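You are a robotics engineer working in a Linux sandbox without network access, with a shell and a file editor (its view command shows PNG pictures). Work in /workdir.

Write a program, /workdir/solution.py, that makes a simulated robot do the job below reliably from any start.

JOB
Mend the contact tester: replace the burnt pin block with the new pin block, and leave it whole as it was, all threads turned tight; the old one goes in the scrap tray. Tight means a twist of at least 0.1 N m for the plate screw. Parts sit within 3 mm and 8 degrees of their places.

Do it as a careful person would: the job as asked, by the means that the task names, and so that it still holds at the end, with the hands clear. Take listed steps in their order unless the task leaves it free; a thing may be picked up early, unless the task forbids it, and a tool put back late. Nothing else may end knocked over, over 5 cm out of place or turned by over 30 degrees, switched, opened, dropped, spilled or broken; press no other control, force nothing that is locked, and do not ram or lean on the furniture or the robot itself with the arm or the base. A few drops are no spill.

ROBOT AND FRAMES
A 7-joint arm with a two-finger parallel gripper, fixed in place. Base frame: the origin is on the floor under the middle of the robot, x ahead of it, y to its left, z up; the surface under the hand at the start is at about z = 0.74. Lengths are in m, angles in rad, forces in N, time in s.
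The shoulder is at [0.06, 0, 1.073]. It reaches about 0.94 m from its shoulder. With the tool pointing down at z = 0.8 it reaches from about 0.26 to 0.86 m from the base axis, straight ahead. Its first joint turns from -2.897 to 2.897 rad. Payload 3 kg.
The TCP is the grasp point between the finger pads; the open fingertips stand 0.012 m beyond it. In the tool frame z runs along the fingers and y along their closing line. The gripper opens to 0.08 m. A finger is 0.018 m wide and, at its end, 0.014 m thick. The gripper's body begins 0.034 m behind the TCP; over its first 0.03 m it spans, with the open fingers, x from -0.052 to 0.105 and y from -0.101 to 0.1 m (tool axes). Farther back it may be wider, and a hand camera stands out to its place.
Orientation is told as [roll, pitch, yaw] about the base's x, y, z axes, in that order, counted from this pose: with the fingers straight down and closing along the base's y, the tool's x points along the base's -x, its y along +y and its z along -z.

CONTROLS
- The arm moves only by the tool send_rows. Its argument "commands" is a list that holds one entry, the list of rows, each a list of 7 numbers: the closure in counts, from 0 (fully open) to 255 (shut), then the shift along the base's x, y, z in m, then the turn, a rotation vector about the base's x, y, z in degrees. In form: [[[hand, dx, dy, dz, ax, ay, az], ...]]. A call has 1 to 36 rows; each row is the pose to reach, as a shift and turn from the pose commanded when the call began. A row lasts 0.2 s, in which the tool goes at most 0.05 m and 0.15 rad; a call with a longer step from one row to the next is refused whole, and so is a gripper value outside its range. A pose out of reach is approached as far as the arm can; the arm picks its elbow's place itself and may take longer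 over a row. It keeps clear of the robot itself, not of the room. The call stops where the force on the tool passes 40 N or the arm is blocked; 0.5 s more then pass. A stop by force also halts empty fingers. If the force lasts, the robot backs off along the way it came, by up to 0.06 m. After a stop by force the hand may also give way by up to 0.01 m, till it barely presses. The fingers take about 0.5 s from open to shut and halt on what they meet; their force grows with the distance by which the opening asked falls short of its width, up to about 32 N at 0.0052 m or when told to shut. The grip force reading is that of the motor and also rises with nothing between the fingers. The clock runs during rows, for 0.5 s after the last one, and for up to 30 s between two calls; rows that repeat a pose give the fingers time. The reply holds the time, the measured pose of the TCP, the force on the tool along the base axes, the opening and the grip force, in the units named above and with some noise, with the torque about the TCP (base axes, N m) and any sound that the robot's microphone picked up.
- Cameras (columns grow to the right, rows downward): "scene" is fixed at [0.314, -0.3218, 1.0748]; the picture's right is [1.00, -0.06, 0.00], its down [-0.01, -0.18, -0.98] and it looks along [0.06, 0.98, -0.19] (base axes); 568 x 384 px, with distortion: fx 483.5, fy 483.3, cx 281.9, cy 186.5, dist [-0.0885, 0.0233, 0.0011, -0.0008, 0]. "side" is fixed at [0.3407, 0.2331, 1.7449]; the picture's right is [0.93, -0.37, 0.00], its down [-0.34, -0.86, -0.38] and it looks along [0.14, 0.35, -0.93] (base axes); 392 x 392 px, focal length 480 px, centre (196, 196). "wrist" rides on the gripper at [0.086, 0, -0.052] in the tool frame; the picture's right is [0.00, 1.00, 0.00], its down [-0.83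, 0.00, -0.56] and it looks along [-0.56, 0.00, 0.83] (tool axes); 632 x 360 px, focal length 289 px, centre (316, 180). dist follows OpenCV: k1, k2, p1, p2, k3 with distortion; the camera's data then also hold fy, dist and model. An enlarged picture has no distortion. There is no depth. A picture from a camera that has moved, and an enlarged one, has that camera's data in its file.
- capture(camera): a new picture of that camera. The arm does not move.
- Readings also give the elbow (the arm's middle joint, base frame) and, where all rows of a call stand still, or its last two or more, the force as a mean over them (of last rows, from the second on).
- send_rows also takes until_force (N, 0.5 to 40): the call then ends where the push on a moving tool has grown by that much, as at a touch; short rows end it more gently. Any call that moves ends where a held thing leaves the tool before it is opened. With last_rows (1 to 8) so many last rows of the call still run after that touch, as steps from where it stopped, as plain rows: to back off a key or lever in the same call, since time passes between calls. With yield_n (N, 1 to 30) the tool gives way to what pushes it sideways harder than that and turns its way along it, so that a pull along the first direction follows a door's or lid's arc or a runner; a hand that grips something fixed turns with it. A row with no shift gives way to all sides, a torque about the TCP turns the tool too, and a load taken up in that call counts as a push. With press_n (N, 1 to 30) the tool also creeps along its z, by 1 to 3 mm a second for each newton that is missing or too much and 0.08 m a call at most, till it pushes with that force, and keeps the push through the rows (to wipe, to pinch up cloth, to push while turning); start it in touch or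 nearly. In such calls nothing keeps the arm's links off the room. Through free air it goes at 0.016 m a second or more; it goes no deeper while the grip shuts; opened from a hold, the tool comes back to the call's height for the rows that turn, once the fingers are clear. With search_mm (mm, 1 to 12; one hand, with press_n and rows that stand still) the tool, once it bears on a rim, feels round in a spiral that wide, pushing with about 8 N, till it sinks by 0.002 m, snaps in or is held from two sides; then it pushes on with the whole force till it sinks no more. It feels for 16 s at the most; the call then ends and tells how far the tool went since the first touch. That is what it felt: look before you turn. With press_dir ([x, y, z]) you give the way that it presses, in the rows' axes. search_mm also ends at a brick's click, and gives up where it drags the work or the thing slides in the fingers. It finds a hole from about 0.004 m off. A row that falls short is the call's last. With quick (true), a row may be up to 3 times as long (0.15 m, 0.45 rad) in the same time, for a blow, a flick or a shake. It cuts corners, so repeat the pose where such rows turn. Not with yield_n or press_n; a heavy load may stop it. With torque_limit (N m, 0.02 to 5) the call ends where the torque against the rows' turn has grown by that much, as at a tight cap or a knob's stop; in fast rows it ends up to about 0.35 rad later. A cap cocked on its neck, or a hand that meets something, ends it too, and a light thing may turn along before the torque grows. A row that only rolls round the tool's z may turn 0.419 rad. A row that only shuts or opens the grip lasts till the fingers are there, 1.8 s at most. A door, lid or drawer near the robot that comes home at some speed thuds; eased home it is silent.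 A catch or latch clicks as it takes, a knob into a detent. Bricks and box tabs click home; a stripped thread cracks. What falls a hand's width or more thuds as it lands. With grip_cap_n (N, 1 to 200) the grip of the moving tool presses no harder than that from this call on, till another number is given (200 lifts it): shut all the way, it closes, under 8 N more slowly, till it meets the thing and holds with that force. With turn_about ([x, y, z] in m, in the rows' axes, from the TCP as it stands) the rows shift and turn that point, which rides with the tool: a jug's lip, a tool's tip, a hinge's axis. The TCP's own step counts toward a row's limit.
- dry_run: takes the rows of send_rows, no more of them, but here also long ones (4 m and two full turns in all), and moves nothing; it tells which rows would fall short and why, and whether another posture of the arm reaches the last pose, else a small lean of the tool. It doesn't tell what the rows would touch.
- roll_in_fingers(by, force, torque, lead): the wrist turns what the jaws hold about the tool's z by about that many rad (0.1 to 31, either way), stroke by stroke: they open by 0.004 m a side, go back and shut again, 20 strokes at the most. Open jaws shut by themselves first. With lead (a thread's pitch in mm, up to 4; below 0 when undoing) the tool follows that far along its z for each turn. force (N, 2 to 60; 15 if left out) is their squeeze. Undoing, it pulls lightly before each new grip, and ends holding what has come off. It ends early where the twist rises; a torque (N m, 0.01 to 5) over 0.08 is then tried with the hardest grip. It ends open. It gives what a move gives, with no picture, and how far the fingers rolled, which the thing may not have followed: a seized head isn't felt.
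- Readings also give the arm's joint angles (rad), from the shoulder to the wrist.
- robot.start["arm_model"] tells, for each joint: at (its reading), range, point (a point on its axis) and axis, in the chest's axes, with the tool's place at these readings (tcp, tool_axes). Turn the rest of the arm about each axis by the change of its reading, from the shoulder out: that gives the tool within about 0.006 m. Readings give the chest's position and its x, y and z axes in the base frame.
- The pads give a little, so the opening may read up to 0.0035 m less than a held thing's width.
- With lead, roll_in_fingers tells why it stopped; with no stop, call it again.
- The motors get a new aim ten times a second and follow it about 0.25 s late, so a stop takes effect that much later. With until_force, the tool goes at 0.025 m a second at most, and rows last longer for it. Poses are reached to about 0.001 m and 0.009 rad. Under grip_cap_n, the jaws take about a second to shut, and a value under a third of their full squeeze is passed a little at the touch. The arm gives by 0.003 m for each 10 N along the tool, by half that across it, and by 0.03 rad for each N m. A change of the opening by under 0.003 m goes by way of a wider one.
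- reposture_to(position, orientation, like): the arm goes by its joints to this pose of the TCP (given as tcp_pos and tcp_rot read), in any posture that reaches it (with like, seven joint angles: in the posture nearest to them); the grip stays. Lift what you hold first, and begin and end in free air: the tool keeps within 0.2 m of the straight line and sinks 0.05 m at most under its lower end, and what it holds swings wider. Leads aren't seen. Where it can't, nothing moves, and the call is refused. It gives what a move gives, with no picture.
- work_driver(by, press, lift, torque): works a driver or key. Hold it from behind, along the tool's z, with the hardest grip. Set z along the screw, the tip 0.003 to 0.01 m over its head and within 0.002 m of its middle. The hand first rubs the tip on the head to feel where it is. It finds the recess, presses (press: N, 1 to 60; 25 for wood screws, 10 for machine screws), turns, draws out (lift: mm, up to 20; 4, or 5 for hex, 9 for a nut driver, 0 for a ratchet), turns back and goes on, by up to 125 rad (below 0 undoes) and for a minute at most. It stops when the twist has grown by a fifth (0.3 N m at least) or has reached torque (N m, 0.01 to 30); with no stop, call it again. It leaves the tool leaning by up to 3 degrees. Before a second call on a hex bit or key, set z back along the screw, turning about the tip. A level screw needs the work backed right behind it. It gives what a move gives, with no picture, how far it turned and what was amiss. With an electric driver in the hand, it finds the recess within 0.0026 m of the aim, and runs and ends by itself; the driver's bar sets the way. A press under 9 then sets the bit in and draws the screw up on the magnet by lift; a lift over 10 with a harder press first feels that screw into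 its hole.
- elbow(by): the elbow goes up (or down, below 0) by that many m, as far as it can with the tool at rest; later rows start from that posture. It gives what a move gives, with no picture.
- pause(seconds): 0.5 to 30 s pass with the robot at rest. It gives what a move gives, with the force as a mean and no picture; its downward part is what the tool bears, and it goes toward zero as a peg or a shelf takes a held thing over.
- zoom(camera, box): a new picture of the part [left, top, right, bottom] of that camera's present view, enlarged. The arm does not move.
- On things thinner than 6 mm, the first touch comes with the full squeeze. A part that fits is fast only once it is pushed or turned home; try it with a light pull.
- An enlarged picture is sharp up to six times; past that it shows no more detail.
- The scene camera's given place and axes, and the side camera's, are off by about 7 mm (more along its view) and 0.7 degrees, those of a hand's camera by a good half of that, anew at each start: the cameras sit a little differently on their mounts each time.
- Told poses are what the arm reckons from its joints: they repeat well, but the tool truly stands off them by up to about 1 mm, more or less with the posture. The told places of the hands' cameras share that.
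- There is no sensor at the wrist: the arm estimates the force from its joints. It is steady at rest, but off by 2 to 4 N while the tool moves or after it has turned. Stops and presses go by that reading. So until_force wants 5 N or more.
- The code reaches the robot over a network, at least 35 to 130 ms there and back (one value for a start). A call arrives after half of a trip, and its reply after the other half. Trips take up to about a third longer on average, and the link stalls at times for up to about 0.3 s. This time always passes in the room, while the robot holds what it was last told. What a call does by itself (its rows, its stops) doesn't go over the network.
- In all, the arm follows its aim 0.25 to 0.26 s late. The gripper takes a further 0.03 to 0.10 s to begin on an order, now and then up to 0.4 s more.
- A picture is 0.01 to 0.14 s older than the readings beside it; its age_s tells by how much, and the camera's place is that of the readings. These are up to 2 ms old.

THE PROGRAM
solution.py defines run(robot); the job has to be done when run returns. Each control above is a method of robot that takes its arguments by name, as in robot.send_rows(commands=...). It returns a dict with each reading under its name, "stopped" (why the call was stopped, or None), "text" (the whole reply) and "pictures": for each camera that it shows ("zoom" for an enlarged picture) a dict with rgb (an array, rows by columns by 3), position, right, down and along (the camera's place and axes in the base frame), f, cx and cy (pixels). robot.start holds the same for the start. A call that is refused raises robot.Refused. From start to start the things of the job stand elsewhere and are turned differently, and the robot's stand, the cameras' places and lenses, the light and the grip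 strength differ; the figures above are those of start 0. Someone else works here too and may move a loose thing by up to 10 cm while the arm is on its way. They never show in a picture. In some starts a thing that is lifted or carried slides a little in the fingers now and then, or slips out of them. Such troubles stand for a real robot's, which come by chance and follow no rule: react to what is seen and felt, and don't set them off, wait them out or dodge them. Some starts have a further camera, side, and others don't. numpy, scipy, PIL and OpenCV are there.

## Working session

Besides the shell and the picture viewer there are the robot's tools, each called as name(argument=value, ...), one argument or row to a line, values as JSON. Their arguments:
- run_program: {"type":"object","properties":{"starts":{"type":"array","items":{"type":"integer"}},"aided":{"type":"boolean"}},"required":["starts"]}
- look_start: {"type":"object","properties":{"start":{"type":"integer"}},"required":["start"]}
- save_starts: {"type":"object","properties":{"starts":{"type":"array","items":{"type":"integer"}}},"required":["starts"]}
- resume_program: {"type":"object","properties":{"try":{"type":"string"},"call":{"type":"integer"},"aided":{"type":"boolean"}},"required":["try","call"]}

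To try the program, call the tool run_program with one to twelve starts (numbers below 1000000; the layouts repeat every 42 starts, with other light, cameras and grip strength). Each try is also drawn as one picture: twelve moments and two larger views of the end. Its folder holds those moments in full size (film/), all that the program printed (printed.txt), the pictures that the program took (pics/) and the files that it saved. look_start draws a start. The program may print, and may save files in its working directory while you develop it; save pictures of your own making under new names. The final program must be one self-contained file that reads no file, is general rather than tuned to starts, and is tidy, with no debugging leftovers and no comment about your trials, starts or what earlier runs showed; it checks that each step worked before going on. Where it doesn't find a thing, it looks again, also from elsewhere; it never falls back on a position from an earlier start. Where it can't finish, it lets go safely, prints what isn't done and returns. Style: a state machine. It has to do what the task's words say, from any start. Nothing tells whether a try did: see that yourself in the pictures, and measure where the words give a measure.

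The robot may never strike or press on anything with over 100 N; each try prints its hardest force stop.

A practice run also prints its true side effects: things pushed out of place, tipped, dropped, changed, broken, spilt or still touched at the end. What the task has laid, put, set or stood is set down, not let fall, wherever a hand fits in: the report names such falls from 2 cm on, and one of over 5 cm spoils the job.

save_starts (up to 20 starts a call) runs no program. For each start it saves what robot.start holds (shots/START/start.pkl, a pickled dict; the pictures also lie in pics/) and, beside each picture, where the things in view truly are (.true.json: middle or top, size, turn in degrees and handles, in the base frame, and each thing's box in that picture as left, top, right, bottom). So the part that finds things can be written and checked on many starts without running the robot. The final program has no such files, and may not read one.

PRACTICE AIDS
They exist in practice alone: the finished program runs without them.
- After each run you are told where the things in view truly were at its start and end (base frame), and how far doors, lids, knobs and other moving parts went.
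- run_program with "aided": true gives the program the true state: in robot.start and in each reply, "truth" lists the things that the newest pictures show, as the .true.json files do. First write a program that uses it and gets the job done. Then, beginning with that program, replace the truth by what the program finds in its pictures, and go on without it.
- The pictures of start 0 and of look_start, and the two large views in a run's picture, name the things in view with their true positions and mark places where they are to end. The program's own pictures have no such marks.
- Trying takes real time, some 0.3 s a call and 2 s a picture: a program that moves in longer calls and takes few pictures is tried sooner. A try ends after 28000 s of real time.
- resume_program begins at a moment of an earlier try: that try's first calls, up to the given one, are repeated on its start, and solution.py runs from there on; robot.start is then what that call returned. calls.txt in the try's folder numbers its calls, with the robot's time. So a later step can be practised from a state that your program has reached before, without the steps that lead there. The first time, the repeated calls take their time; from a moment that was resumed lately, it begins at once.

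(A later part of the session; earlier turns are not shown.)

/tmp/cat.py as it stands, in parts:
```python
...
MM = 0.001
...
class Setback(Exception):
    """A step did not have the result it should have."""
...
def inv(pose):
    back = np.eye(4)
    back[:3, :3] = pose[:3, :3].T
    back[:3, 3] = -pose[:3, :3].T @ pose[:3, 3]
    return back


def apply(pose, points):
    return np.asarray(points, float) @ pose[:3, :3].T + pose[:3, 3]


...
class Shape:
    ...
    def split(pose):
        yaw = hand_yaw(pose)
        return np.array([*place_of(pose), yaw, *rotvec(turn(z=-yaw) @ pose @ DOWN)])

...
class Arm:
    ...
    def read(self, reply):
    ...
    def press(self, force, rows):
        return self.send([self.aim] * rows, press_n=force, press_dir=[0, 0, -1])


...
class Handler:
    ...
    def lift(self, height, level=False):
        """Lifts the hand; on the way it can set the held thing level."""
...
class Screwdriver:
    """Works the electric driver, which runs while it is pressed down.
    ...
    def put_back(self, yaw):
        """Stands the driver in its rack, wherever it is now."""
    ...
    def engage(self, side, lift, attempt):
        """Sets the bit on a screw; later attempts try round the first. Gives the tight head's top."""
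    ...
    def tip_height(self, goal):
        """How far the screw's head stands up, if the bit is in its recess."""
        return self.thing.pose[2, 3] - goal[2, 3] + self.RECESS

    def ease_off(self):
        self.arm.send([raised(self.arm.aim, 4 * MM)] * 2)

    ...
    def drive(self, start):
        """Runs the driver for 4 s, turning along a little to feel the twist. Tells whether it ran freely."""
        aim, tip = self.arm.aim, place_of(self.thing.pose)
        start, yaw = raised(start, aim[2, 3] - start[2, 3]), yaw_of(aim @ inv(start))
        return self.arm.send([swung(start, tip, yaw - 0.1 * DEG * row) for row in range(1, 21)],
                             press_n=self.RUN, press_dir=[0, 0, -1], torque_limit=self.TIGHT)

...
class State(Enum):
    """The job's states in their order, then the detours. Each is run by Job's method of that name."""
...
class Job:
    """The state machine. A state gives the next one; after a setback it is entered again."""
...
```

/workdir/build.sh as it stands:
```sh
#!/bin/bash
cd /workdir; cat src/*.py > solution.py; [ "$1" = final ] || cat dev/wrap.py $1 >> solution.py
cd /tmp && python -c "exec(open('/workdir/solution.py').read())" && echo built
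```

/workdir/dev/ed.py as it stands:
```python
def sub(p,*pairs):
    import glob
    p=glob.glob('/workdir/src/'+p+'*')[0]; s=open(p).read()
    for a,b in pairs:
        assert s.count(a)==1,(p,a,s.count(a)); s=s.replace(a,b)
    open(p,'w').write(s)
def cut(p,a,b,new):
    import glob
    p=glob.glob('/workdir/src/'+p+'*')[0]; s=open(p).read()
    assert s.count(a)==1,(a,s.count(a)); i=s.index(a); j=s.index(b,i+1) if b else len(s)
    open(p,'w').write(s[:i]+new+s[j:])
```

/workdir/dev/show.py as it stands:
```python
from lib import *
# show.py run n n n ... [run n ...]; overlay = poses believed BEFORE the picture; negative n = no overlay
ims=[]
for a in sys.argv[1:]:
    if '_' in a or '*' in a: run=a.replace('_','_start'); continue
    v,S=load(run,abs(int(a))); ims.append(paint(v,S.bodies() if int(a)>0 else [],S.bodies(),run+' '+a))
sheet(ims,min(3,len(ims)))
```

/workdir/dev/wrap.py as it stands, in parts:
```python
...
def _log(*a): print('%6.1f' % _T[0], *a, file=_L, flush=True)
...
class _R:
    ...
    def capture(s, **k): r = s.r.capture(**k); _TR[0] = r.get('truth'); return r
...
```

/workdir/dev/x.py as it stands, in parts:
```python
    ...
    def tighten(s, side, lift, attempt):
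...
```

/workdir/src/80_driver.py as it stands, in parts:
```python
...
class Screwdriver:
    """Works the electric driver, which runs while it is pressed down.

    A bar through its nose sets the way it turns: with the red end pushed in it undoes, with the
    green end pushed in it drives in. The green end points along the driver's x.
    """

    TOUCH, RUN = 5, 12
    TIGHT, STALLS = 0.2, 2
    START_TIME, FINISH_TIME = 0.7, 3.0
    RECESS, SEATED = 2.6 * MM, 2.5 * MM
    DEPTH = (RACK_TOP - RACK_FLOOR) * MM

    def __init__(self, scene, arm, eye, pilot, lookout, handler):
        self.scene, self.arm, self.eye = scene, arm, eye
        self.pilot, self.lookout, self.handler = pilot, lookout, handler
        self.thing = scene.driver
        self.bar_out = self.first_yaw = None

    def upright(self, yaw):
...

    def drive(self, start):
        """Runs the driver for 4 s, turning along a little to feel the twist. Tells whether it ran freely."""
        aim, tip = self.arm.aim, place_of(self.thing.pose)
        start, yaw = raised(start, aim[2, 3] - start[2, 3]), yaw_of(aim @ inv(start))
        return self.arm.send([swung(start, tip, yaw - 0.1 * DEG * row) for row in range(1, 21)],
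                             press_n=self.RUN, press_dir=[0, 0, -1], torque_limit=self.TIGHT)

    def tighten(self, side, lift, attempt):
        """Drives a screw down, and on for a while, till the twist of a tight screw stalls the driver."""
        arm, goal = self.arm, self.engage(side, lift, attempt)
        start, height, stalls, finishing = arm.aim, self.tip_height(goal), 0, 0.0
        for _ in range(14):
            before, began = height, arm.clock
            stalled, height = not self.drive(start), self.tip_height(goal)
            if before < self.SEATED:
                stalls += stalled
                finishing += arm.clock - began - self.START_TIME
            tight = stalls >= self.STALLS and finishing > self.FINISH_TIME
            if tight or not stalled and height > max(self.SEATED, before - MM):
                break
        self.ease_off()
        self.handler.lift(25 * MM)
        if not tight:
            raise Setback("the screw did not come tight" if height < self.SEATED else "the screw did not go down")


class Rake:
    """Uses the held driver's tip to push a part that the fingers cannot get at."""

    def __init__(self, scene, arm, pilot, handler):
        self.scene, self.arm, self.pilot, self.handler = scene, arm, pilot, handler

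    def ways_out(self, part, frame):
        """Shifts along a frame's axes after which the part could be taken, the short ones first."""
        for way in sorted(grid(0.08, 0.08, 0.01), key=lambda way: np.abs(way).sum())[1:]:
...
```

```bash
cd /workdir; for s in 37 25 31 22; do echo == $s; grep EXP runs/036_start$s/log.txt | cut -c1-400 | sed 's/EXP //'; done
```

```text
== 37
 221.7 start p 20 0 h7.15 F2.7 T0.00 o41.8   z0.8280 y20.0 {'moves': 'turns', 'axis': [0.0, 0.01, 1.0], 'pivot': [0.565
 223.4 p h5.25 F13.2 T0.00 o41.8   z0.8260 y-39.0 {'moves': 'turns', 'axis': [0.0, 0.01, 1.0], 'pivot': [0.565
 225.0 p h1.35 F12.4 T0.07 o41.8   z0.8220 y11.0 {'moves': 'turns', 'axis': [0.0, 0.0, 1.0], 'pivot': [0.565,
 226.7 p h-2.26 F12.6 T0.07 o41.8   z0.8220 y-53.0 {'moves': 'turns', 'axis': [0.01, 0.01, 1.0], 'pivot': [0.56
 228.3 p h-5.16 F15.3 T0.64 o42.0   z0.8220 y-59.0 {'moves': 'turns', 'axis': [0.01, 0.01, 1.0], 'pivot': [0.56
 230.0 p h-9.06 F14.7 T0.24 o42.0   z0.8220 y-61.0 {'moves': 'turns', 'axis': [0.01, 0.01, 1.0], 'pivot': [0.56
 231.7 p h-11.15 F16.1 T-0.19 o41.8   z0.8220 y-64.0 {'moves': 'turns', 'axis': [0.01, 0.01, 1.0], 'pivot': [0.56
 233.5 p h-11.95 F1.7 T-0.06 o42.0  in row 5: the force on the z0.8220 y-69.0 {'moves': 'turns', 'axis': [0.01, 0.01, 1.0], 'pivot': [0.56
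 236.8 light h-12.05 F1.1 T-0.04 o41.8   z0.8220 y-69.0 {'moves': 'turns', 'axis': [0.01, 0.01, 1.0], 'pivot': [0.56
 238.8 back h-12.05 F1.2 T-0.14 o41.8   z0.8220 y-68.0 {'moves': 'turns', 'axis': [0.01, 0.01, 1.0], 'pivot': [0.56
 241.0 back h-12.05 F2.2 T-0.04 o41.8   z0.8220 y-66.0 {'moves': 'turns', 'axis': [0.01, 0.01, 1.0], 'pivot': [0.56
 243.1 back h-12.05 F2.3 T-0.08 o41.8   z0.8220 y-66.0 {'moves': 'turns', 'axis': [0.01, 0.01, 1.0], 'pivot': [0.56
 245.2 back h-12.05 F3.0 T0.01 o41.8   z0.8220 y-66.0 {'moves': 'turns', 'axis': [0.01, 0.01, 1.0], 'pivot': [0.56
 247.2 back h-12.05 F2.1 T0.06 o41.8   z0.8220 y-66.0 {'moves': 'turns', 'axis': [0.01, 0.01, 1.0], 'pivot': [0.56
 260.4 start p 28 0 h6.35 F1.1 T-0.05 o41.8   z0.8280 y-82.0 {'moves': 'turns', 'axis': [0.02, 0.01, 1.0], 'pivot': [0.46
 262.1 p h4.14 F19.7 T-0.11 o41.8   z0.8260 y-146.0 {'moves': 'turns', 'axis': [0.01, 0.01, 1.0], 'pivot': [0.46
 263.8 p h-1.36 F25.1 T0.01 o41.8   z0.8220 y-42.0 {'moves': 'turns', 'axis': [0.01, 0.01, 1.0], 'pivot': [0.46
 264.8 p h-2.16 F-1.9 T-0.10 o41.8  in row 3: the force on the z0.8220 y-98.0 {'moves': 'turns', 'axis': [0.01, 0.01, 1.0], 'pivot': [0.46
 266.4 p h-1.26 F-0.3 T-0.22 o41.8  in row 5: the force on the z0.8220 y-98.0 {'moves': 'turns', 'axis': [0.01, 0.03, 1.0], 'pivot': [0.46
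 267.9 p h-1.04 F-0.6 T-0.24 o41.8  in row 5: the force on the z0.8220 y-98.0 {'moves': 'turns', 'axis': [0.01, 0.03, 1.0], 'pivot': [0.46
 269.6 p h-2.04 F-1.3 T0.05 o41.8  in row 5: the force on the z0.8220 y-99.0 {'moves': 'turns', 'axis': [0.01, 0.04, 1.0], 'pivot': [0.46
 272.8 light h-1.84 F0.8 T0.03 o41.8   z0.8220 y-99.0 {'moves': 'turns', 'axis': [0.01, 0.04, 1.0], 'pivot': [0.46
 274.9 back h-2.14 F1.8 T-0.03 o41.8   z0.8220 y-99.0 {'moves': 'turns', 'axis': [0.01, 0.04, 1.0], 'pivot': [0.46
 276.9 back h-2.25 F2.8 T-0.17 o41.8   z0.8220 y-98.0 {'moves': 'turns', 'axis': [0.0, 0.04, 1.0], 'pivot': [0.463
 279.0 back h-2.15 F3.3 T-0.01 o41.8   z0.8220 y-98.0 {'moves': 'turns', 'axis': [0.0, 0.04, 1.0], 'pivot': [0.463
 281.1 back h-1.96 F1.3 T0.04 o41.8   z0.8220 y-107.0 {'moves': 'turns', 'axis': [0.0, 0.03, 1.0], 'pivot': [0.463
 283.1 back h-2.06 F0.6 T-0.11 o41.8   z0.8220 y-107.0 {'moves': 'turns', 'axis': [0.0, 0.04, 1.0], 'pivot': [0.463
== 25
 227.7 start w 10 0 h7.30 F3.4 T-0.04 o41.8   z0.8280 y143.0 {'moves': 'turns', 'axis': [0.0, 0.01, 1.0], 'pivot': [0.423
 265.5 wd h-4.80 F-5.1 T-0.01 o42.2  climbs out: the screw is h z0.8220 y76.0 {'moves': 'turns', 'axis': [0.0, 0.0, 1.0], 'pivot': [0.423,
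 265.5 [] the bit climbs out: the screw is home, or wants a harder push
 290.1 wd h-8.40 F-3.8 T-0.18 o42.5 click t has grown z0.8220 y50.0 {'moves': 'turns', 'axis': [0.0, 0.01, 1.0], 'pivot': [0.423
 290.1 [] the twist has grown
 293.4 light h-9.40 F2.9 T0.01 o42.5   z0.8220 y50.0 {'moves': 'turns', 'axis': [0.0, 0.01, 1.0], 'pivot': [0.423
 295.5 back h-9.40 F0.4 T-0.07 o42.5   z0.8220 y50.0 {'moves': 'turns', 'axis': [0.0, 0.01, 1.0], 'pivot': [0.423
 297.6 back h-9.40 F2.6 T-0.26 o42.5   z0.8220 y50.0 {'moves': 'turns', 'axis': [0.0, 0.01, 1.0], 'pivot': [0.423
 299.7 back h-9.40 F-0.6 T-0.05 o42.5 click  z0.8220 y47.0 {'moves': 'turns', 'axis': [0.01, 0.01, 1.0], 'pivot': [0.42
 301.9 back h-9.40 F2.5 T-0.02 o42.5   z0.8220 y47.0 {'moves': 'turns', 'axis': [0.0, 0.01, 1.0], 'pivot': [0.423
 304.1 back h-9.40 F2.1 T-0.01 o42.5 click  z0.8220 y44.0 {'moves': 'turns', 'axis': [0.01, 0.01, 1.0], 'pivot': [0.42
 317.6 start w 20 0 h7.33 F2.5 T-0.05 o42.5   z0.8280 y-173.0 {'moves': 'turns', 'axis': [0.0, 0.0, 1.0], 'pivot': [0.321,
 341.9 wd h1.02 F-4.4 T-0.13 o41.8  e on the tool passed its l z0.8220 y-173.0 {'moves': 'turns', 'axis': [0.0, -0.01, 1.0], 'pivot': [0.32
 341.9 [] the force on the tool passed its limit at 40 N (the readings are from after the stop); the commanded pose is now the measured one
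 359.8 wd h1.11 F-4.0 T-0.12 o41.8  e on the tool passed its l z0.8220 y171.0 {'moves': 'turns', 'axis': [0.0, -0.03, 1.0], 'pivot': [0.32
 359.8 [] the force on the tool passed its limit at 40 N (the readings are from after the stop); the commanded pose is now the measured one
 363.1 light h-0.79 F1.1 T-0.18 o41.8   z0.8220 y171.0 {'moves': 'turns', 'axis': [0.0, -0.03, 1.0], 'pivot': [0.32
 365.3 back h-0.78 F1.4 T-0.11 o41.8   z0.8220 y172.0 {'moves': 'turns', 'axis': [0.0, -0.03, 1.0], 'pivot': [0.32
 367.4 back h-0.78 F1.1 T0.19 o41.8   z0.8220 y176.0 {'moves': 'turns', 'axis': [0.01, -0.03, 1.0], 'pivot': [0.3
 369.5 back h-0.76 F0.4 T0.18 o41.8   z0.8220 y176.0 {'moves': 'turns', 'axis': [0.02, -0.03, 1.0], 'pivot': [0.3
 371.6 back h-0.77 F0.6 T-0.01 o41.8   z0.8220 y176.0 {'moves': 'turns', 'axis': [0.02, -0.02, 1.0], 'pivot': [0.3
 373.8 back h-0.84 F2.6 T-0.10 o41.8   z0.8220 y176.0 {'moves': 'turns', 'axis': [0.03, -0.02, 1.0], 'pivot': [0.3
== 31
 229.4 start p 12 0 h6.48 F3.1 T-0.01 o41.9   z0.8280 y19.0 {'moves': 'turns', 'axis': [0.0, 0.0, 1.0], 'pivot': [0.565,
 231.1 p h4.68 F7.2 T0.01 o41.9   z0.8270 y-20.0 {'moves': 'turns', 'axis': [0.0, 0.01, 1.0], 'pivot': [0.565
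 232.8 p h2.58 F7.3 T0.06 o41.9   z0.8250 y37.0 {'moves': 'turns', 'axis': [0.0, 0.0, 1.0], 'pivot': [0.565,
 234.5 p h1.08 F6.5 T0.08 o41.9   z0.8230 y145.0 {'moves': 'turns', 'axis': [0.0, 0.01, 1.0], 'pivot': [0.565
 236.2 p h-0.32 F9.0 T0.52 o41.9   z0.8220 y-54.0 {'moves': 'turns', 'axis': [0.0, 0.01, 1.0], 'pivot': [0.565
 237.9 p h-3.82 F5.9 T0.09 o41.9   z0.8220 y-58.0 {'moves': 'turns', 'axis': [0.01, 0.01, 1.0], 'pivot': [0.56
 239.6 p h-6.32 F5.9 T0.34 o42.2   z0.8220 y-63.0 {'moves': 'turns', 'axis': [0.01, 0.01, 1.0], 'pivot': [0.56
 241.3 p h-8.42 F5.0 T0.38 o42.4   z0.8220 y-70.0 {'moves': 'turns', 'axis': [0.01, 0.01, 1.0], 'pivot': [0.56
 242.9 p h-10.82 F6.6 T0.37 o42.6   z0.8220 y-75.0 {'moves': 'turns', 'axis': [0.01, 0.01, 1.0], 'pivot': [0.56
 246.2 light h-11.82 F3.1 T0.00 o42.4   z0.8220 y-76.0 {'moves': 'turns', 'axis': [0.01, 0.01, 1.0], 'pivot': [0.56
 248.3 back h-11.82 F1.7 T-0.07 o42.4   z0.8220 y-76.0 {'moves': 'turns', 'axis': [0.01, 0.02, 1.0], 'pivot': [0.56
 250.4 back h-12.52 F0.2 T-0.10 o42.6   z0.8220 y-77.0 {'moves': 'turns', 'axis': [0.01, 0.01, 1.0], 'pivot': [0.56
 252.5 back h-12.52 F3.0 T-0.31 o42.2   z0.8220 y-77.0 {'moves': 'turns', 'axis': [0.01, 0.02, 1.0], 'pivot': [0.56
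 254.6 back h-12.62 F2.5 T0.05 o41.9   z0.8220 y-73.0 {'moves': 'turns', 'axis': [0.0, 0.02, 1.0], 'pivot': [0.565
 256.7 back h-12.62 F0.9 T-0.01 o41.9   z0.8220 y-73.0 {'moves': 'turns', 'axis': [0.0, 0.02, 1.0], 'pivot': [0.565
 269.7 start p 16 0 h7.51 F2.4 T0.10 o41.9   z0.8280 y-76.0 {'moves': 'turns', 'axis': [0.0, 0.01, 1.0], 'pivot': [0.464
 271.4 p h5.71 F11.0 T0.11 o41.9   z0.8260 y-37.0 {'moves': 'turns', 'axis': [0.0, 0.01, 1.0], 'pivot': [0.463
 273.1 p h3.22 F10.1 T0.10 o41.9   z0.8240 y98.0 {'moves': 'turns', 'axis': [0.0, 0.01, 1.0], 'pivot': [0.463
 274.8 p h-0.58 F7.7 T0.06 o41.9   z0.8220 y-150.0 {'moves': 'turns', 'axis': [0.0, 0.01, 1.0], 'pivot': [0.463
 276.2 p h-0.59 F-1.2 T0.13 o41.9  in row 4: the force on the z0.8220 y-162.0 {'moves': 'turns', 'axis': [0.0, 0.0, 1.0], 'pivot': [0.463,
 277.7 p h-0.69 F-1.9 T0.10 o42.1  in row 5: the force on the z0.8220 y-170.0 {'moves': 'turns', 'axis': [0.0, 0.01, 1.0], 'pivot': [0.463
 279.0 p h0.41 F0.8 T0.07 o41.9  in row 4: the force on the z0.8220 y-172.0 {'moves': 'turns', 'axis': [0.0, 0.01, 1.0], 'pivot': [0.463
 281.1 p h-0.29 F-3.9 T0.13 o41.9  in row 5: the force on the z0.8220 y-176.0 {'moves': 'turns', 'axis': [0.0, 0.02, 1.0], 'pivot': [0.463
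 284.3 light h-0.40 F2.6 T0.03 o41.9   z0.8220 y-176.0 {'moves': 'turns', 'axis': [0.0, 0.02, 1.0], 'pivot': [0.463
 286.4 back h-0.49 F1.0 T0.13 o41.9   z0.8220 y-176.0 {'moves': 'turns', 'axis': [0.0, 0.01, 1.0], 'pivot': [0.463
 288.5 back h-0.49 F3.1 T-0.04 o41.9   z0.8220 y-176.0 {'moves': 'turns', 'axis': [0.0, 0.02, 1.0], 'pivot': [0.463
 290.6 back h-0.60 F0.7 T0.19 o41.9   z0.8220 y-176.0 {'moves': 'turns', 'axis': [0.0, 0.02, 1.0], 'pivot': [0.463
 292.7 back h-0.59 F4.0 T0.14 o41.9   z0.8220 y-176.0 {'moves': 'turns', 'axis': [0.0, 0.02, 1.0], 'pivot': [0.463
 294.8 back h-0.69 F1.6 T0.05 o41.9   z0.8220 y-176.0 {'moves': 'turns', 'axis': [0.0, 0.02, 1.0], 'pivot': [0.463
== 22
 222.7 start w 15 0.3 h6.88 F0.9 T-0.03 o41.8   z0.8280 y112.0 {'moves': 'turns', 'axis': [0.0, 0.0, 1.0], 'pivot': [0.53, 
 250.4 wd h0.39 F-4.3 T-0.08 o41.8  e on the tool passed its l z0.8220 y122.0 {'moves': 'turns', 'axis': [0.0, 0.0, 1.0], 'pivot': [0.53, 
 250.4 [] the force on the tool passed its limit at 40 N (the readings are from after the stop); the commanded pose is now the measured one
 268.1 wd h-0.66 F-5.9 T-0.11 o42.0  e on the tool passed its l z0.8220 y111.0 {'moves': 'turns', 'axis': [-0.01, 0.0, 1.0], 'pivot': [0.52
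 268.1 [] the force on the tool passed its limit at 40 N (the readings are from after the stop); the commanded pose is now the measured one
 271.2 light h-2.82 F1.7 T0.11 o41.8   z0.8220 y108.0 {'moves': 'turns', 'axis': [-0.01, 0.0, 1.0], 'pivot': [0.53
 273.3 back h-3.22 F1.0 T-0.06 o41.8   z0.8220 y106.0 {'moves': 'turns', 'axis': [-0.01, 0.0, 1.0], 'pivot': [0.53
 275.3 back h-3.53 F-0.5 T0.23 o41.8   z0.8220 y104.0 {'moves': 'turns', 'axis': [-0.01, -0.01, 1.0], 'pivot': [0.
 277.3 back h-3.31 F2.7 T0.38 o41.8   z0.8220 y89.0 {'moves': 'turns', 'axis': [-0.01, -0.01, 1.0], 'pivot': [0.
 279.3 back h-3.25 F2.2 T0.73 o41.8   z0.8220 y83.0 {'moves': 'turns', 'axis': [0.0, -0.01, 1.0], 'pivot': [0.53
 281.3 back h-3.54 F1.3 T0.20 o41.8   z0.8220 y78.0 {'moves': 'turns', 'axis': [0.01, -0.01, 1.0], 'pivot': [0.5
 294.0 start p 10 0 h7.13 F2.8 T0.01 o41.8   z0.8280 y116.0 {'moves': 'turns', 'axis': [0.0, 0.01, 1.0], 'pivot': [0.428
 295.6 p h6.63 F6.0 T-0.05 o41.8   z0.8270 y-154.0 {'moves': 'turns', 'axis': [0.0, 0.01, 1.0], 'pivot': [0.428
 297.3 p h5.63 F7.0 T-0.03 o41.8   z0.8260 y-120.0 {'moves': 'turns', 'axis': [0.0, 0.01, 1.0], 'pivot': [0.428
 298.9 p h3.73 F5.3 T0.08 o41.8   z0.8250 y-102.0 {'moves': 'turns', 'axis': [0.0, 0.01, 1.0], 'pivot': [0.428
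 300.5 p h2.63 F5.6 T-0.02 o41.8   z0.8240 y-128.0 {'moves': 'turns', 'axis': [0.0, 0.01, 1.0], 'pivot': [0.428
 302.1 p h1.53 F5.6 T-0.03 o41.8   z0.8230 y-151.0 {'moves': 'turns', 'axis': [0.0, 0.01, 1.0], 'pivot': [0.428
 303.7 p h0.73 F7.0 T-0.09 o41.8   z0.8220 y-164.0 {'moves': 'turns', 'axis': [0.0, 0.01, 1.0], 'pivot': [0.428
 305.7 p h0.73 F-1.1 T-0.05 o41.8  in row 5: the force on the z0.8220 y40.0 {'moves': 'turns', 'axis': [0.0, 0.01, 1.0], 'pivot': [0.428
 307.3 p h-0.57 F7.2 T0.51 o41.8   z0.8220 y35.0 {'moves': 'turns', 'axis': [0.0, 0.01, 1.0], 'pivot': [0.428
 308.9 p h-0.27 F8.5 T0.04 o41.8   z0.8220 y30.0 {'moves': 'turns', 'axis': [0.0, 0.01, 1.0], 'pivot': [0.428
 309.8 p h-0.57 F-1.5 T-0.11 o41.8  in row 2: the force on the z0.8220 y28.0 {'moves': 'turns', 'axis': [0.0, 0.01, 1.0], 'pivot': [0.428
 311.4 p h-0.97 F10.7 T-0.08 o41.8   z0.8220 y26.0 {'moves': 'turns', 'axis': [0.0, 0.01, 1.0], 'pivot': [0.428
 313.0 p h-2.66 F6.1 T0.32 o41.8   z0.8220 y22.0 {'moves': 'turns', 'axis': [0.0, 0.01, 1.0], 'pivot': [0.428
 316.1 light h-2.96 F2.7 T-0.11 o41.8   z0.8220 y20.0 {'moves': 'turns', 'axis': [0.0, 0.01, 1.0], 'pivot': [0.428
 318.1 back h-2.96 F2.1 T0.19 o41.8   z0.8220 y20.0 {'moves': 'turns', 'axis': [0.0, 0.01, 1.0], 'pivot': [0.428
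 320.1 back h-2.36 F0.5 T0.00 o41.8   z0.8220 y18.0 {'moves': 'turns', 'axis': [0.0, 0.01, 1.0], 'pivot': [0.428
 322.1 back h-2.96 F1.2 T0.12 o41.8   z0.8220 y18.0 {'moves': 'turns', 'axis': [0.0, 0.01, 1.0], 'pivot': [0.428
 324.1 back h-2.77 F0.8 T0.14 o41.8   z0.8220 y18.0 {'moves': 'turns', 'axis': [0.0, 0.01, 1.0], 'pivot': [0.428
 326.1 back h-2.96 F1.0 T0.16 o41.8   z0.8220 y18.0 {'moves': 'turns', 'axis': [0.0, 0.01, 1.0], 'pivot': [0.428
```

```bash
cd /workdir/dev; cat > /tmp/e.py <<'E'
from ed import *
sub('80',('''    TOUCH, RUN = 5, 12
    TIGHT, STALLS = 0.2, 2
    START_TIME, FINISH_TIME = 0.7, 3.0
    RECESS, SEATED = 2.6 * MM, 2.5 * MM
''','''    TOUCH, RUN, TIGHT = 5, 14, 0.3
    RECESS, SEATED = 2.6 * MM, 2.5 * MM
'''))
cut('80','    def drive(self, start):','class Rake','''    def tighten(self, side, lift, attempt):
        """Drives a screw down till it has twice been so tight that the bit climbed out.

        The bit then kicks, or shoves the driver up in the fingers, or stays at one height, or twists the hand.
        """
        arm, goal = self.arm, self.engage(side, lift, attempt)
        height, climbs = self.tip_height(goal), 0
        for _ in range(12):
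            before, kicked = height, not arm.press(self.RUN, 5)
            height = self.tip_height(goal)
            halted = height > before - 0.2 * MM
            if height < self.SEATED:
                climbs += bool(kicked or height < -self.SEATED or halted or arm.twist > self.TIGHT)
            if climbs == 2 or halted and height > self.SEATED:
                break
        self.ease_off()
        self.handler.lift(25 * MM)
        if climbs < 2:
            raise Setback("the screw did not come tight" if height < self.SEATED else "the screw did not go down")


''')
E
./P /tmp/e.py
cat > x10.py <<'E'

def _yaw(j, side):
    for cam in ('scene', 'side', 'wrist'):
        with suppress(Exception):
            j.robot.capture(camera=cam)
            for t in _TR[0] or []:
                if t['name'] == 'plate screw' and np.sign(apply(inv(j.scene.base.pose), t['centre'])[0]) == side: return t['yaw']
Job.find_new_block = lambda s: State.UNDO_SCREWS
Job.take_apart = lambda s: State.TIGHTEN_SCREWS
_ot = Screwdriver.tighten
def _tighten(s, side, lift, attempt):
    _ot(s, side, lift, attempt); ys = [_yaw(_J[0], side)]
    _log('PROBE'); s.engage(side, 0, 0)
    for k in range(2): s.arm.press(12, 4); ys.append(_yaw(_J[0], side))
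    s.ease_off(); s.handler.lift(25 * MM); print('yaws', side, ys)
Screwdriver.tighten = _tighten
def _rd(s): s.driver.put_back(s.driver.first_yaw); return State.DONE
Job.return_driver = _rd
E
cat > tw.py <<'E'
import re,sys
for s in sys.argv[1:]:
    L=open('/workdir/runs/%s/log.txt'%s.replace('_','_start')).read().split('\n')
    i0=[i for i,l in enumerate(L) if 'STATE TAKE_APART' in l][0]; o=s
    for i in range(i0,len(L)-2):
        if 'press_n' in L[i] and 'TIP_H' in L[i+2]:
            m=re.match(r'.*F \[(.*?)\] T([-\d.]+) o([\d.]+)(.*)',L[i+1]); h=L[i+2].split("'")[1]
            o+=(' ||' if "'press_n': 5" in L[i] else '')+' '+h+('T' if float(m[2])>.3 else '')+('K' if 'stopped' in m[4] else '')
        if 'SETBACK the screw' in L[i]: o+=' SETBACK'
    print(o)
E
cd ..; ./build.sh dev/x10.py
```

```text
built
```

run_program(
  starts=[37,38,39,4,25,28,31,16],
  aided=true,
)

```text
start 37: the program ran to its end; ended at 328 s after 175 calls; force stops 1, the hardest at 40 N; side effects: none; picture: runs/037_start37/film.png
truly, at the start (base frame, m): new pin block middle [0.346, 0.375, 0.758], turned -100.0 degrees; keeper plate middle [0.514, 0.436, 0.8], turned -45.0 degrees; brass spacer middle [0.463, 0.487, 0.811], turned -45.0 degrees; nest plate middle [0.514, 0.436, 0.831], turned -45.0 degrees; plate screw middle [0.463, 0.487, 0.822], turned -45.0 degrees; plate screw middle [0.565, 0.385, 0.822], turned -45.0 degrees; burnt pin block middle [0.531, 0.42, 0.798], turned -45.0 degrees; scrap tray top [0.613, 0.252, 0.744], turned -49.0 degrees; electric cross screwdriver middle [0.706, 0.342, 0.899], turned -45.0 degrees; scrap tray middle [0.613, 0.252, 0.752], turned -49.0 degrees; way bar (green end pushed in: it drives in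; red: o middle [0.703, 0.339, 0.848], slid to 0.005 (shut -0.005, open 0.005); electric cross screwdriver shaft middle [0.707, 0.342, 0.795], turned to 0.0 degrees (shut 0.0, open 360.0); cross screwdriver middle [0.768, 0.282, 0.841], turned -45.0 degrees; leaflet middle [0.586, 0.611, 0.873], turned -48.0 degrees
truly, at the end (base frame, m): new pin block middle [0.346, 0.375, 0.758], turned -100.0 degrees; keeper plate middle [0.514, 0.436, 0.8], turned -45.0 degrees; brass spacer middle [0.463, 0.487, 0.811], turned -45.0 degrees; brass spacer middle [0.565, 0.385, 0.811], turned -45.0 degrees; nest plate middle [0.514, 0.436, 0.83], turned -45.0 degrees; plate screw middle [0.463, 0.487, 0.822], turned 80.0 degrees; plate screw middle [0.565, 0.385, 0.822], turned 122.0 degrees; burnt pin block middle [0.531, 0.42, 0.798], turned -45.0 degrees; scrap tray top [0.613, 0.252, 0.744], turned -49.0 degrees; electric cross screwdriver middle [0.704, 0.343, 0.899], turned -53.0 degrees; way bar (green end pushed in: it drives in; red: o middle [0.701, 0.34, 0.848], slid to 0.005 (shut -0.005, open 0.005); cross screwdriver middle [0.768, 0.282, 0.841], turned -45.0 degrees; electric cross screwdriver shaft middle [0.706, 0.343, 0.795], turned to 1993.3 degrees (shut 0.0, open 360.0); scrap tray middle [0.613, 0.252, 0.752], turned -49.0 degrees; leaflet middle [0.586, 0.611, 0.873], turned -48.0 degrees
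truly, parts that move: way bar (green end pushed in: it drives in; red: o slides from -5 (shut) to 5 (open) mm: 5 at the start, -5 to 5 on the way, 5 at the end; electric cross screwdriver shaft turns from 0 (shut) to 360 (open) degrees: 0 at the start, 0 to 8746.3 on the way, 1993.3 at the end
yaws 1 [139.0, 136.0, 130.0]
yaws -1 [89.0, 89.0, 89.0]
The contact tester is mended.
sim 328 real 436 cpu 18 pics 28

start 38: the program ran to its end; ended at 369 s after 204 calls; force stops 0; side effects: none; picture: runs/037_start38/film.png
truly, at the start (base frame, m): new pin block middle [0.944, 0.075, 0.758], turned 93.0 degrees; keeper plate middle [0.822, 0.145, 0.8], turned -90.0 degrees; brass spacer middle [0.822, 0.217, 0.811], turned -90.0 degrees; nest plate middle [0.822, 0.145, 0.831], turned -90.0 degrees; burnt pin block middle [0.822, 0.121, 0.798], turned -90.0 degrees; scrap tray top [0.762, -0.055, 0.744], turned -94.0 degrees
truly, at the end (base frame, m): new pin block middle [0.944, 0.075, 0.758], turned 93.0 degrees; keeper plate middle [0.822, 0.145, 0.8], turned -90.0 degrees; brass spacer middle [0.822, 0.217, 0.811], turned -90.0 degrees; nest plate middle [0.822, 0.145, 0.83], turned -90.0 degrees; burnt pin block middle [0.822, 0.121, 0.798], turned -90.0 degrees; scrap tray top [0.762, -0.055, 0.744], turned -94.0 degrees; electric cross screwdriver middle [0.895, -0.058, 0.899], turned 37.0 degrees; way bar (green end pushed in: it drives in; red: o middle [0.896, -0.062, 0.848], slid to 0.005 (shut -0.005, open 0.005); cross screwdriver middle [0.892, -0.144, 0.841], turned -90.0 degrees; electric cross screwdriver shaft middle [0.892, -0.058, 0.795], turned to 2250.3 degrees (shut 0.0, open 360.0); scrap tray middle [0.762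, -0.055, 0.752], turned -94.0 degrees; leaflet middle [1.16, 0.24, 0.873], turned -88.0 degrees
truly, parts that move: way bar (green end pushed in: it drives in; red: o slides from -5 (shut) to 5 (open) mm: 5 at the start, -5 to 5 on the way, 5 at the end; electric cross screwdriver shaft turns from 0 (shut) to 360 (open) degrees: 0 at the start, 0 to 9011.6 on the way, 2250.3 at the end
yaws 1 [16.0, 12.0, 9.0]
yaws -1 [-134.0, -134.0, -134.0]
The contact tester is mended.
sim 369 real 455 cpu 18 pics 32

start 39: the program ran to its end; ended at 375 s after 209 calls; force stops 2, the hardest at 40 N; side effects: none; picture: runs/037_start39/film.png
truly, at the start (base frame, m): new pin block middle [0.5, 0.549, 0.758], turned 113.0 degrees; keeper plate middle [0.585, 0.578, 0.8], turned -45.0 degrees; brass spacer middle [0.534, 0.629, 0.811], turned -45.0 degrees; nest plate middle [0.585, 0.578, 0.831], turned -45.0 degrees; plate screw middle [0.534, 0.629, 0.822], turned -45.0 degrees; plate screw middle [0.636, 0.527, 0.822], turned -45.0 degrees; burnt pin block middle [0.601, 0.561, 0.798], turned -45.0 degrees; scrap tray top [0.674, 0.435, 0.744], turned -134.0 degrees; scrap tray middle [0.674, 0.435, 0.752], turned -134.0 degrees; electric cross screwdriver middle [0.777, 0.483, 0.899], turned -45.0 degrees; screw stand middle [0.468, 0.737, 0.749], turned -45.0 degrees; way bar (green end pushed in: it drives in; red: o middle [0.773, 0.48, 0.848], slid to 0.005 (shut -0.005, open 0.005)
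truly, at the end (base frame, m): new pin block middle [0.5, 0.549, 0.758], turned 113.0 degrees; keeper plate middle [0.585, 0.578, 0.8], turned -45.0 degrees; brass spacer middle [0.534, 0.629, 0.811], turned -45.0 degrees; nest plate middle [0.585, 0.578, 0.83], turned -45.0 degrees; burnt pin block middle [0.601, 0.561, 0.798], turned -45.0 degrees; scrap tray top [0.674, 0.435, 0.744], turned -134.0 degrees; electric cross screwdriver middle [0.778, 0.486, 0.899], turned 83.0 degrees; way bar (green end pushed in: it drives in; red: o middle [0.783, 0.485, 0.848], slid to 0.005 (shut -0.005, open 0.005); cross screwdriver middle [0.838, 0.423, 0.841], turned -45.0 degrees; electric cross screwdriver shaft middle [0.777, 0.485, 0.795], turned to 1434.1 degrees (shut 0.0, open 360.0); scrap tray middle [0.674, 0.435, 0.752], turned -134.0 degrees; leaflet middle [0.824, 0.77, 0.873], turned -48.0 degrees
truly, parts that move: way bar (green end pushed in: it drives in; red: o slides from -5 (shut) to 5 (open) mm: 5 at the start, -5 to 5 on the way, 5 at the end; electric cross screwdriver shaft turns from 0 (shut) to 360 (open) degrees: 0 at the start, 0 to 8942.1 on the way, 1434.1 at the end
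yaws 1 [None, None, None]
yaws -1 [90.0, 90.0, 89.0]
The contact tester is mended.
sim 375 real 480 cpu 20 pics 32

start 4: the program ran to its end; ended at 377 s after 212 calls; force stops 1, the hardest at 40 N; side effects: none; picture: runs/037_start4/film.png
truly, at the start (base frame, m): new pin block middle [0.516, 0.537, 0.758], turned -7.0 degrees; keeper plate middle [0.585, 0.578, 0.8], turned -45.0 degrees; brass spacer middle [0.534, 0.629, 0.811], turned -45.0 degrees; nest plate middle [0.585, 0.578, 0.831], turned -45.0 degrees; plate screw middle [0.534, 0.629, 0.822], turned -45.0 degrees; burnt pin block middle [0.601, 0.561, 0.798], turned -45.0 degrees; scrap tray top [0.684, 0.394, 0.744], turned -49.0 degrees
truly, at the end (base frame, m): new pin block middle [0.516, 0.537, 0.758], turned -7.0 degrees; keeper plate middle [0.585, 0.578, 0.8], turned -45.0 degrees; brass spacer middle [0.534, 0.629, 0.811], turned -45.0 degrees; nest plate middle [0.585, 0.578, 0.83], turned -45.0 degrees; burnt pin block middle [0.601, 0.561, 0.798], turned -45.0 degrees; electric cross screwdriver middle [0.778, 0.486, 0.899], turned 83.0 degrees; way bar (green end pushed in: it drives in; red: o middle [0.782, 0.485, 0.848], slid to 0.005 (shut -0.005, open 0.005); cross screwdriver middle [0.838, 0.423, 0.841], turned -45.0 degrees; electric cross screwdriver shaft middle [0.777, 0.485, 0.795], turned to 2358.0 degrees (shut 0.0, open 360.0); scrap tray middle [0.684, 0.394, 0.752], turned -49.0 degrees; leaflet middle [0.732, 0.787, 0.873], turned -44.0 degrees
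truly, parts that move: way bar (green end pushed in: it drives in; red: o slides from -5 (shut) to 5 (open) mm: 5 at the start, -5 to 5 on the way, 5 at the end; electric cross screwdriver shaft turns from 0 (shut) to 360 (open) degrees: 0 at the start, 0 to 10225.4 on the way, 2358 at the end
yaws 1 [None, None, None]
yaws -1 [-140.0, -145.0, -147.0]
The contact tester is mended.
sim 377 real 484 cpu 19 pics 32

start 25: the program ran to its end; ended at 335 s after 173 calls; force stops 1, the hardest at 40 N; side effects: none; picture: runs/037_start25/film.png
truly, at the start (base frame, m): new pin block middle [0.351, 0.483, 0.758], turned 75.0 degrees; keeper plate middle [0.372, 0.578, 0.8], turned -45.0 degrees; brass spacer middle [0.321, 0.629, 0.811], turned -45.0 degrees; nest plate middle [0.372, 0.578, 0.831], turned -45.0 degrees; plate screw middle [0.321, 0.629, 0.822], turned -45.0 degrees; burnt pin block middle [0.389, 0.561, 0.798], turned -45.0 degrees; scrap tray top [0.48, 0.44, 0.744], turned -118.0 degrees
truly, at the end (base frame, m): new pin block middle [0.351, 0.483, 0.758], turned 75.0 degrees; keeper plate middle [0.372, 0.578, 0.8], turned -45.0 degrees; brass spacer middle [0.322, 0.629, 0.811], turned -45.0 degrees; brass spacer middle [0.423, 0.527, 0.811], turned -45.0 degrees; nest plate middle [0.372, 0.578, 0.83], turned -45.0 degrees; plate screw middle [0.321, 0.629, 0.822], turned -55.0 degrees; plate screw middle [0.423, 0.527, 0.822], turned 79.0 degrees; burnt pin block middle [0.389, 0.561, 0.798], turned -45.0 degrees; scrap tray top [0.48, 0.44, 0.744], turned -118.0 degrees; electric cross screwdriver middle [0.564, 0.481, 0.899], turned -45.0 degrees; way bar (green end pushed in: it drives in; red: o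 middle [0.561, 0.479, 0.848], slid to 0.005 (shut -0.005, open 0.005); cross screwdriver middle [0.626, 0.423, 0.841], turned -45.0 degrees; electric cross screwdriver shaft middle [0.565, 0.484, 0.795], turned to 329.5 degrees (shut 0.0, open 360.0); scrap tray middle [0.48, 0.44, 0.752], turned -118.0 degrees; leaflet middle [0.45, 0.817, 0.873], turned -40.0 degrees
truly, parts that move: way bar (green end pushed in: it drives in; red: o slides from -5 (shut) to 5 (open) mm: 5 at the start, -5 to 5 on the way, 5 at the end; electric cross screwdriver shaft turns from 0 (shut) to 360 (open) degrees: 0 at the start, 0 to 7980.4 on the way, 329.5 at the end
yaws 1 [81.0, 79.0, 79.0]
yaws -1 [-49.0, -50.0, -55.0]
The contact tester is mended.
sim 335 real 423 cpu 19 pics 28

start 28: the program ran to its end; ended at 70 s after 42 calls; force stops 0; side effects: none; picture: runs/037_start28/film.png
truly, at the start (base frame, m): new pin block middle [0.525, 0.005, 0.758], turned 178.0 degrees; keeper plate middle [0.722, -0.005, 0.8], turned -90.0 degrees; brass spacer middle [0.722, 0.067, 0.811], turned -90.0 degrees; brass spacer middle [0.722, -0.077, 0.811], turned -90.0 degrees; nest plate middle [0.722, -0.005, 0.831], turned -90.0 degrees; plate screw middle [0.722, 0.067, 0.822], turned -90.0 degrees; plate screw middle [0.722, -0.077, 0.822], turned -90.0 degrees; burnt pin block middle [0.722, -0.028, 0.798], turned -90.0 degrees; scrap tray top [0.615, 0.012, 0.744], turned 103.0 degrees; scrap tray middle [0.615, 0.012, 0.752], turned 103.0 degrees; screw stand middle [0.752, 0.19, 0.749], turned -90.0 degrees
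truly, at the end (base frame, m): new pin block middle [0.525, 0.005, 0.758], turned 178.0 degrees; keeper plate middle [0.722, -0.005, 0.8], turned -90.0 degrees; brass spacer middle [0.722, 0.067, 0.811], turned -90.0 degrees; brass spacer middle [0.722, -0.077, 0.811], turned -90.0 degrees; nest plate middle [0.722, -0.005, 0.831], turned -90.0 degrees; plate screw middle [0.722, 0.067, 0.822], turned -90.0 degrees; plate screw middle [0.722, -0.077, 0.822], turned -90.0 degrees; burnt pin block middle [0.722, -0.028, 0.798], turned -90.0 degrees; scrap tray top [0.615, 0.012, 0.744], turned 103.0 degrees; scrap tray middle [0.615, 0.012, 0.752], turned 103.0 degrees; screw stand middle [0.752, 0.19, 0.749], turned -90.0 degrees; electric cross screwdriver middle [0.791, -0.207, 0.899], turned -90.0 degrees; way bar (green end pushed in: it drives in; red: o middle [0.786, -0.207, 0.848], slid to 0.005 (shut -0.005, open 0.005); electric cross screwdriver shaft middle [0.792, -0.207, 0.795], turned to 0.0 degrees (shut 0.0, open 360.0)
truly, parts that move: way bar (green end pushed in: it drives in; red: o slides from -5 (shut) to 5 (open) mm: 5 at the start, 5 to 5 on the way, 5 at the end; electric cross screwdriver shaft turns from 0 (shut) to 360 (open) degrees: 0 at the start, 0 to 0 on the way, 0 at the end
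Trying to undo the plate screws: the driver rack is not where it was.
Trying to undo the plate screws: the driver rack is not where it was.
Trying to undo the plate screws: the driver rack is not where it was.
Trying to undo the plate screws: the driver rack is not where it was.
Trying to undo the plate screws: the driver rack is not where it was.
Trying to undo the plate screws: the driver rack is not where it was.
Not done: undo the plate screws; stand the driver in its rack; see that the screws are loose; set the driver to drive in; take off the nest plate, the spacers and the keeper plate; put the burnt pin block in the scrap tray; fit the new pin block, the keeper plate, the spacers and the nest plate; see that the screws stand in their threads; tighten the plate screws; put the driver back as it stood; inspect the work.
sim 70 real 73 cpu 10 pics 20

start 31: the program ran to its end; ended at 323 s after 170 calls; force stops 0; side effects: none; picture: runs/037_start31/film.png
truly, at the start (base frame, m): new pin block middle [0.252, 0.56, 0.758], turned 64.0 degrees; keeper plate middle [0.514, 0.436, 0.8], turned -45.0 degrees; brass spacer middle [0.463, 0.487, 0.811], turned -45.0 degrees; nest plate middle [0.514, 0.436, 0.831], turned -45.0 degrees; burnt pin block middle [0.531, 0.42, 0.798], turned -45.0 degrees; scrap tray top [0.613, 0.252, 0.744], turned -49.0 degrees
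truly, at the end (base frame, m): new pin block middle [0.252, 0.56, 0.758], turned 64.0 degrees; keeper plate middle [0.514, 0.436, 0.8], turned -45.0 degrees; brass spacer middle [0.463, 0.487, 0.811], turned -45.0 degrees; brass spacer middle [0.565, 0.385, 0.811], turned -45.0 degrees; nest plate middle [0.514, 0.436, 0.83], turned -45.0 degrees; plate screw middle [0.463, 0.487, 0.822], turned 170.0 degrees; plate screw middle [0.565, 0.385, 0.822], turned 67.0 degrees; burnt pin block middle [0.531, 0.42, 0.798], turned -45.0 degrees; scrap tray top [0.613, 0.252, 0.744], turned -49.0 degrees; electric cross screwdriver middle [0.705, 0.342, 0.899], turned -52.0 degrees; way bar (green end pushed in: it drives in; red: o middle [0.702, 0.339, 0.848], slid to 0.005 (shut -0.005, open 0.005); cross screwdriver middle [0.768, 0.282, 0.841], turned -45.0 degrees; electric cross screwdriver shaft middle [0.706, 0.343, 0.795], turned to 3520.5 degrees (shut 0.0, open 360.0); scrap tray middle [0.613, 0.252, 0.752], turned -49.0 degrees; leaflet middle [0.767, 0.581, 0.873], turned -26.0 degrees
truly, parts that move: way bar (green end pushed in: it drives in; red: o slides from -5 (shut) to 5 (open) mm: 5 at the start, -5 to 5 on the way, 5 at the end; electric cross screwdriver shaft turns from 0 (shut) to 360 (open) degrees: 0 at the start, 0 to 9919.6 on the way, 3520.5 at the end
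yaws 1 [84.0, 82.0, 74.0]
yaws -1 [180.0, 178.0, 173.0]
The contact tester is mended.
sim 323 real 383 cpu 18 pics 28

start 16: the program ran to its end; ended at 378 s after 211 calls; force stops 2, the hardest at 40 N; side effects: none; picture: runs/037_start16/film.png
truly, at the start (base frame, m): new pin block middle [0.249, 0.778, 0.758], turned 135.0 degrees; keeper plate middle [0.514, 0.648, 0.8], turned -45.0 degrees; brass spacer middle [0.463, 0.699, 0.811], turned -45.0 degrees; nest plate middle [0.514, 0.648, 0.831], turned -45.0 degrees; plate screw middle [0.463, 0.699, 0.822], turned -45.0 degrees; burnt pin block middle [0.531, 0.632, 0.798], turned -45.0 degrees; scrap tray top [0.613, 0.465, 0.744], turned -49.0 degrees
truly, at the end (base frame, m): new pin block middle [0.249, 0.778, 0.758], turned 135.0 degrees; keeper plate middle [0.514, 0.648, 0.8], turned -45.0 degrees; brass spacer middle [0.463, 0.699, 0.811], turned -45.0 degrees; nest plate middle [0.514, 0.648, 0.83], turned -45.0 degrees; burnt pin block middle [0.531, 0.632, 0.798], turned -45.0 degrees; scrap tray top [0.613, 0.465, 0.744], turned -49.0 degrees; electric cross screwdriver middle [0.709, 0.553, 0.899], turned 82.0 degrees; way bar (green end pushed in: it drives in; red: o middle [0.713, 0.553, 0.848], slid to 0.005 (shut -0.005, open 0.005); cross screwdriver middle [0.768, 0.494, 0.841], turned -45.0 degrees; electric cross screwdriver shaft middle [0.707, 0.554, 0.795], turned to 2781.0 degrees (shut 0.0, open 360.0); scrap tray middle [0.613, 0.465, 0.752], turned -49.0 degrees; leaflet middle [0.744, 0.842, 0.873], turned -34.0 degrees
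truly, parts that move: way bar (green end pushed in: it drives in; red: o slides from -5 (shut) to 5 (open) mm: 5 at the start, -5 to 5 on the way, 5 at the end; electric cross screwdriver shaft turns from 0 (shut) to 360 (open) degrees: 0 at the start, 0 to 9723.1 on the way, 2781 at the end
yaws 1 [None, -162.0, -162.0]
yaws -1 [179.0, 177.0, 171.0]
The contact tester is mended.
sim 378 real 456 cpu 18 pics 32
```

```bash
cd /workdir; python dev/tw.py 037_{37,38,39,4,25,28,31,16}
```

```text
037_37 || 5.97 3.87 1.37 -1.73T -3.33 || 7.34 5.84 4.04 1.85 0.55 -0.75K -1.35T
037_38 || 6.34 4.85 2.84 0.84 -0.86 -3.86 -5.46 || 5.83 4.73 3.33 1.43 -0.07 -1.07T -1.16
037_39 || 5.83 4.53 2.43 -0.27 -1.67 -4.37 -6.07T || 6.39 4.69 2.39 0.49 0.60K 0.42T
037_4 || 6.79 4.39 2.39 0.09 -1.00 -0.71 -2.71 || 6.75 5.55 3.55 1.35 -0.95T -2.05 -4.25
037_25 || 6.66 4.96 2.26 -0.45 -1.34T -3.05 || 7.96 6.06 3.36 0.46 -1.14 -4.04T -5.54Traceback (most recent call last):
  File "/workdir/dev/tw.py", line 4, in <module>
    i0=[i for i,l in enumerate(L) if 'STATE TAKE_APART' in l][0]; o=s
       ~~~~~~~~~~~~~~~~~~~~~~~~~~~~~~~~~~~~~~~~~~~~~~~~~~~~~~^^^
IndexError: list index out of range
```

```bash
cd /workdir; python dev/tw.py 037_{31,16}; ./L 037_28 | head -30; cd dev; python show.py 037_28 3 9 10
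```

```text
037_31 || 5.53 3.93 1.23 -1.28T -3.48 || 6.94 4.94 2.53 -0.47T -3.57
037_16 || 6.86 5.56 3.56 1.46 -0.84 -1.24T -1.64K || 7.03 5.73 3.43 1.03 -0.17 -0.46K -0.90T
 2.5 FIT 1 tester 0.76 [718.2 -1. 732.9] y-90.2 l[0. 0.]
 2.5 FIT 1 tester 0.76 [718.3 -1. 732.9] y-90.1 l[0. 0.]
 2.5 FIND_TESTER => STATE MAP_TABLE
 6.5 FIT 3 rack 0.72 [201.6 68.6 3.5] y0.2 l[0. 0.]
 6.5 FIT 3 rack 0.74 [ -10.6 -122.6 3.5] y-78.0 l[0. 0.]
 6.5 FIT 3 scrap tray 0.31 [389.5 266. 3.5] y-179.2 l[0. 0.]
 6.5 FIT 3 leaflet 0.39 [-24.2 155.9 4.5] y-11.9 l[ 59.2 -12.5]
 6.5 FIT 3 leaflet 0.15 [-57.1 80.9 4.5] y-171.8 l[-59.9 -8.7]
 6.5 FIT 3 screw stand 0.51 [-193.4 27.3 3.5] y-179.5 l[0. 0.]
 6.5 FIT 3 screw stand 0.21 [103.9 -27.1 3.5] y-104.4 l[0. 0.]
 6.5 FIT 3 screw stand 0.30 [ 19. -103.6 3.5] y101.9 l[0. 0.]
 6.5 MAP_TABLE => STATE CALIBRATE cpu3.8
 30.1 CALIBRATE => STATE FIND_NEW_BLOCK cpu2.5
 38.4 FIT 9 driver rack 0.23 [ -12.3 -114. 1.1] y-81.3 l[0. 0.]
 38.4 FIT 10 driver rack 0.25 [ -19.2 -116.1 1.1] y-80.4 l[0. 0.]
 38.4 SETBACK the driver rack is not where it was
 44.6 FIT 11 driver rack 0.26 [ -12.2 -114.8 1.1] y-83.8 l[0. 0.]
 44.6 FIT 12 driver rack 0.24 [ -18.3 -115.5 1.1] y-79.0 l[0. 0.]
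 44.6 SETBACK the driver rack is not where it was
 50.8 FIT 13 driver rack 0.28 [ -11.4 -114.8 1.1] y-77.7 l[0. 0.]
 50.8 FIT 14 driver rack 0.23 [ -15.6 -117.1 1.1] y-75.1 l[0. 0.]
 50.8 SETBACK the driver rack is not where it was
 57.1 FIT 15 driver rack 0.26 [ -12.3 -114.8 1.1] y-81.2 l[0. 0.]
 57.1 FIT 16 driver rack 0.27 [ -18.3 -116.8 1.1] y-80.9 l[0. 0.]
 57.1 SETBACK the driver rack is not where it was
 63.3 FIT 17 driver rack 0.27 [ -11.9 -115.2 1.1] y-78.9 l[0. 0.]
 63.3 FIT 18 driver rack 0.29 [ -18.8 -116.2 1.1] y-80.4 l[0. 0.]
 63.3 SETBACK the driver rack is not where it was
 69.5 FIT 19 driver rack 0.26 [ -12.6 -113.7 1.1] y-81.5 l[0. 0.]
 69.5 FIT 20 driver rack 0.27 [ -19.1 -115.9 1.1] y-80.4 l[0. 0.]
```

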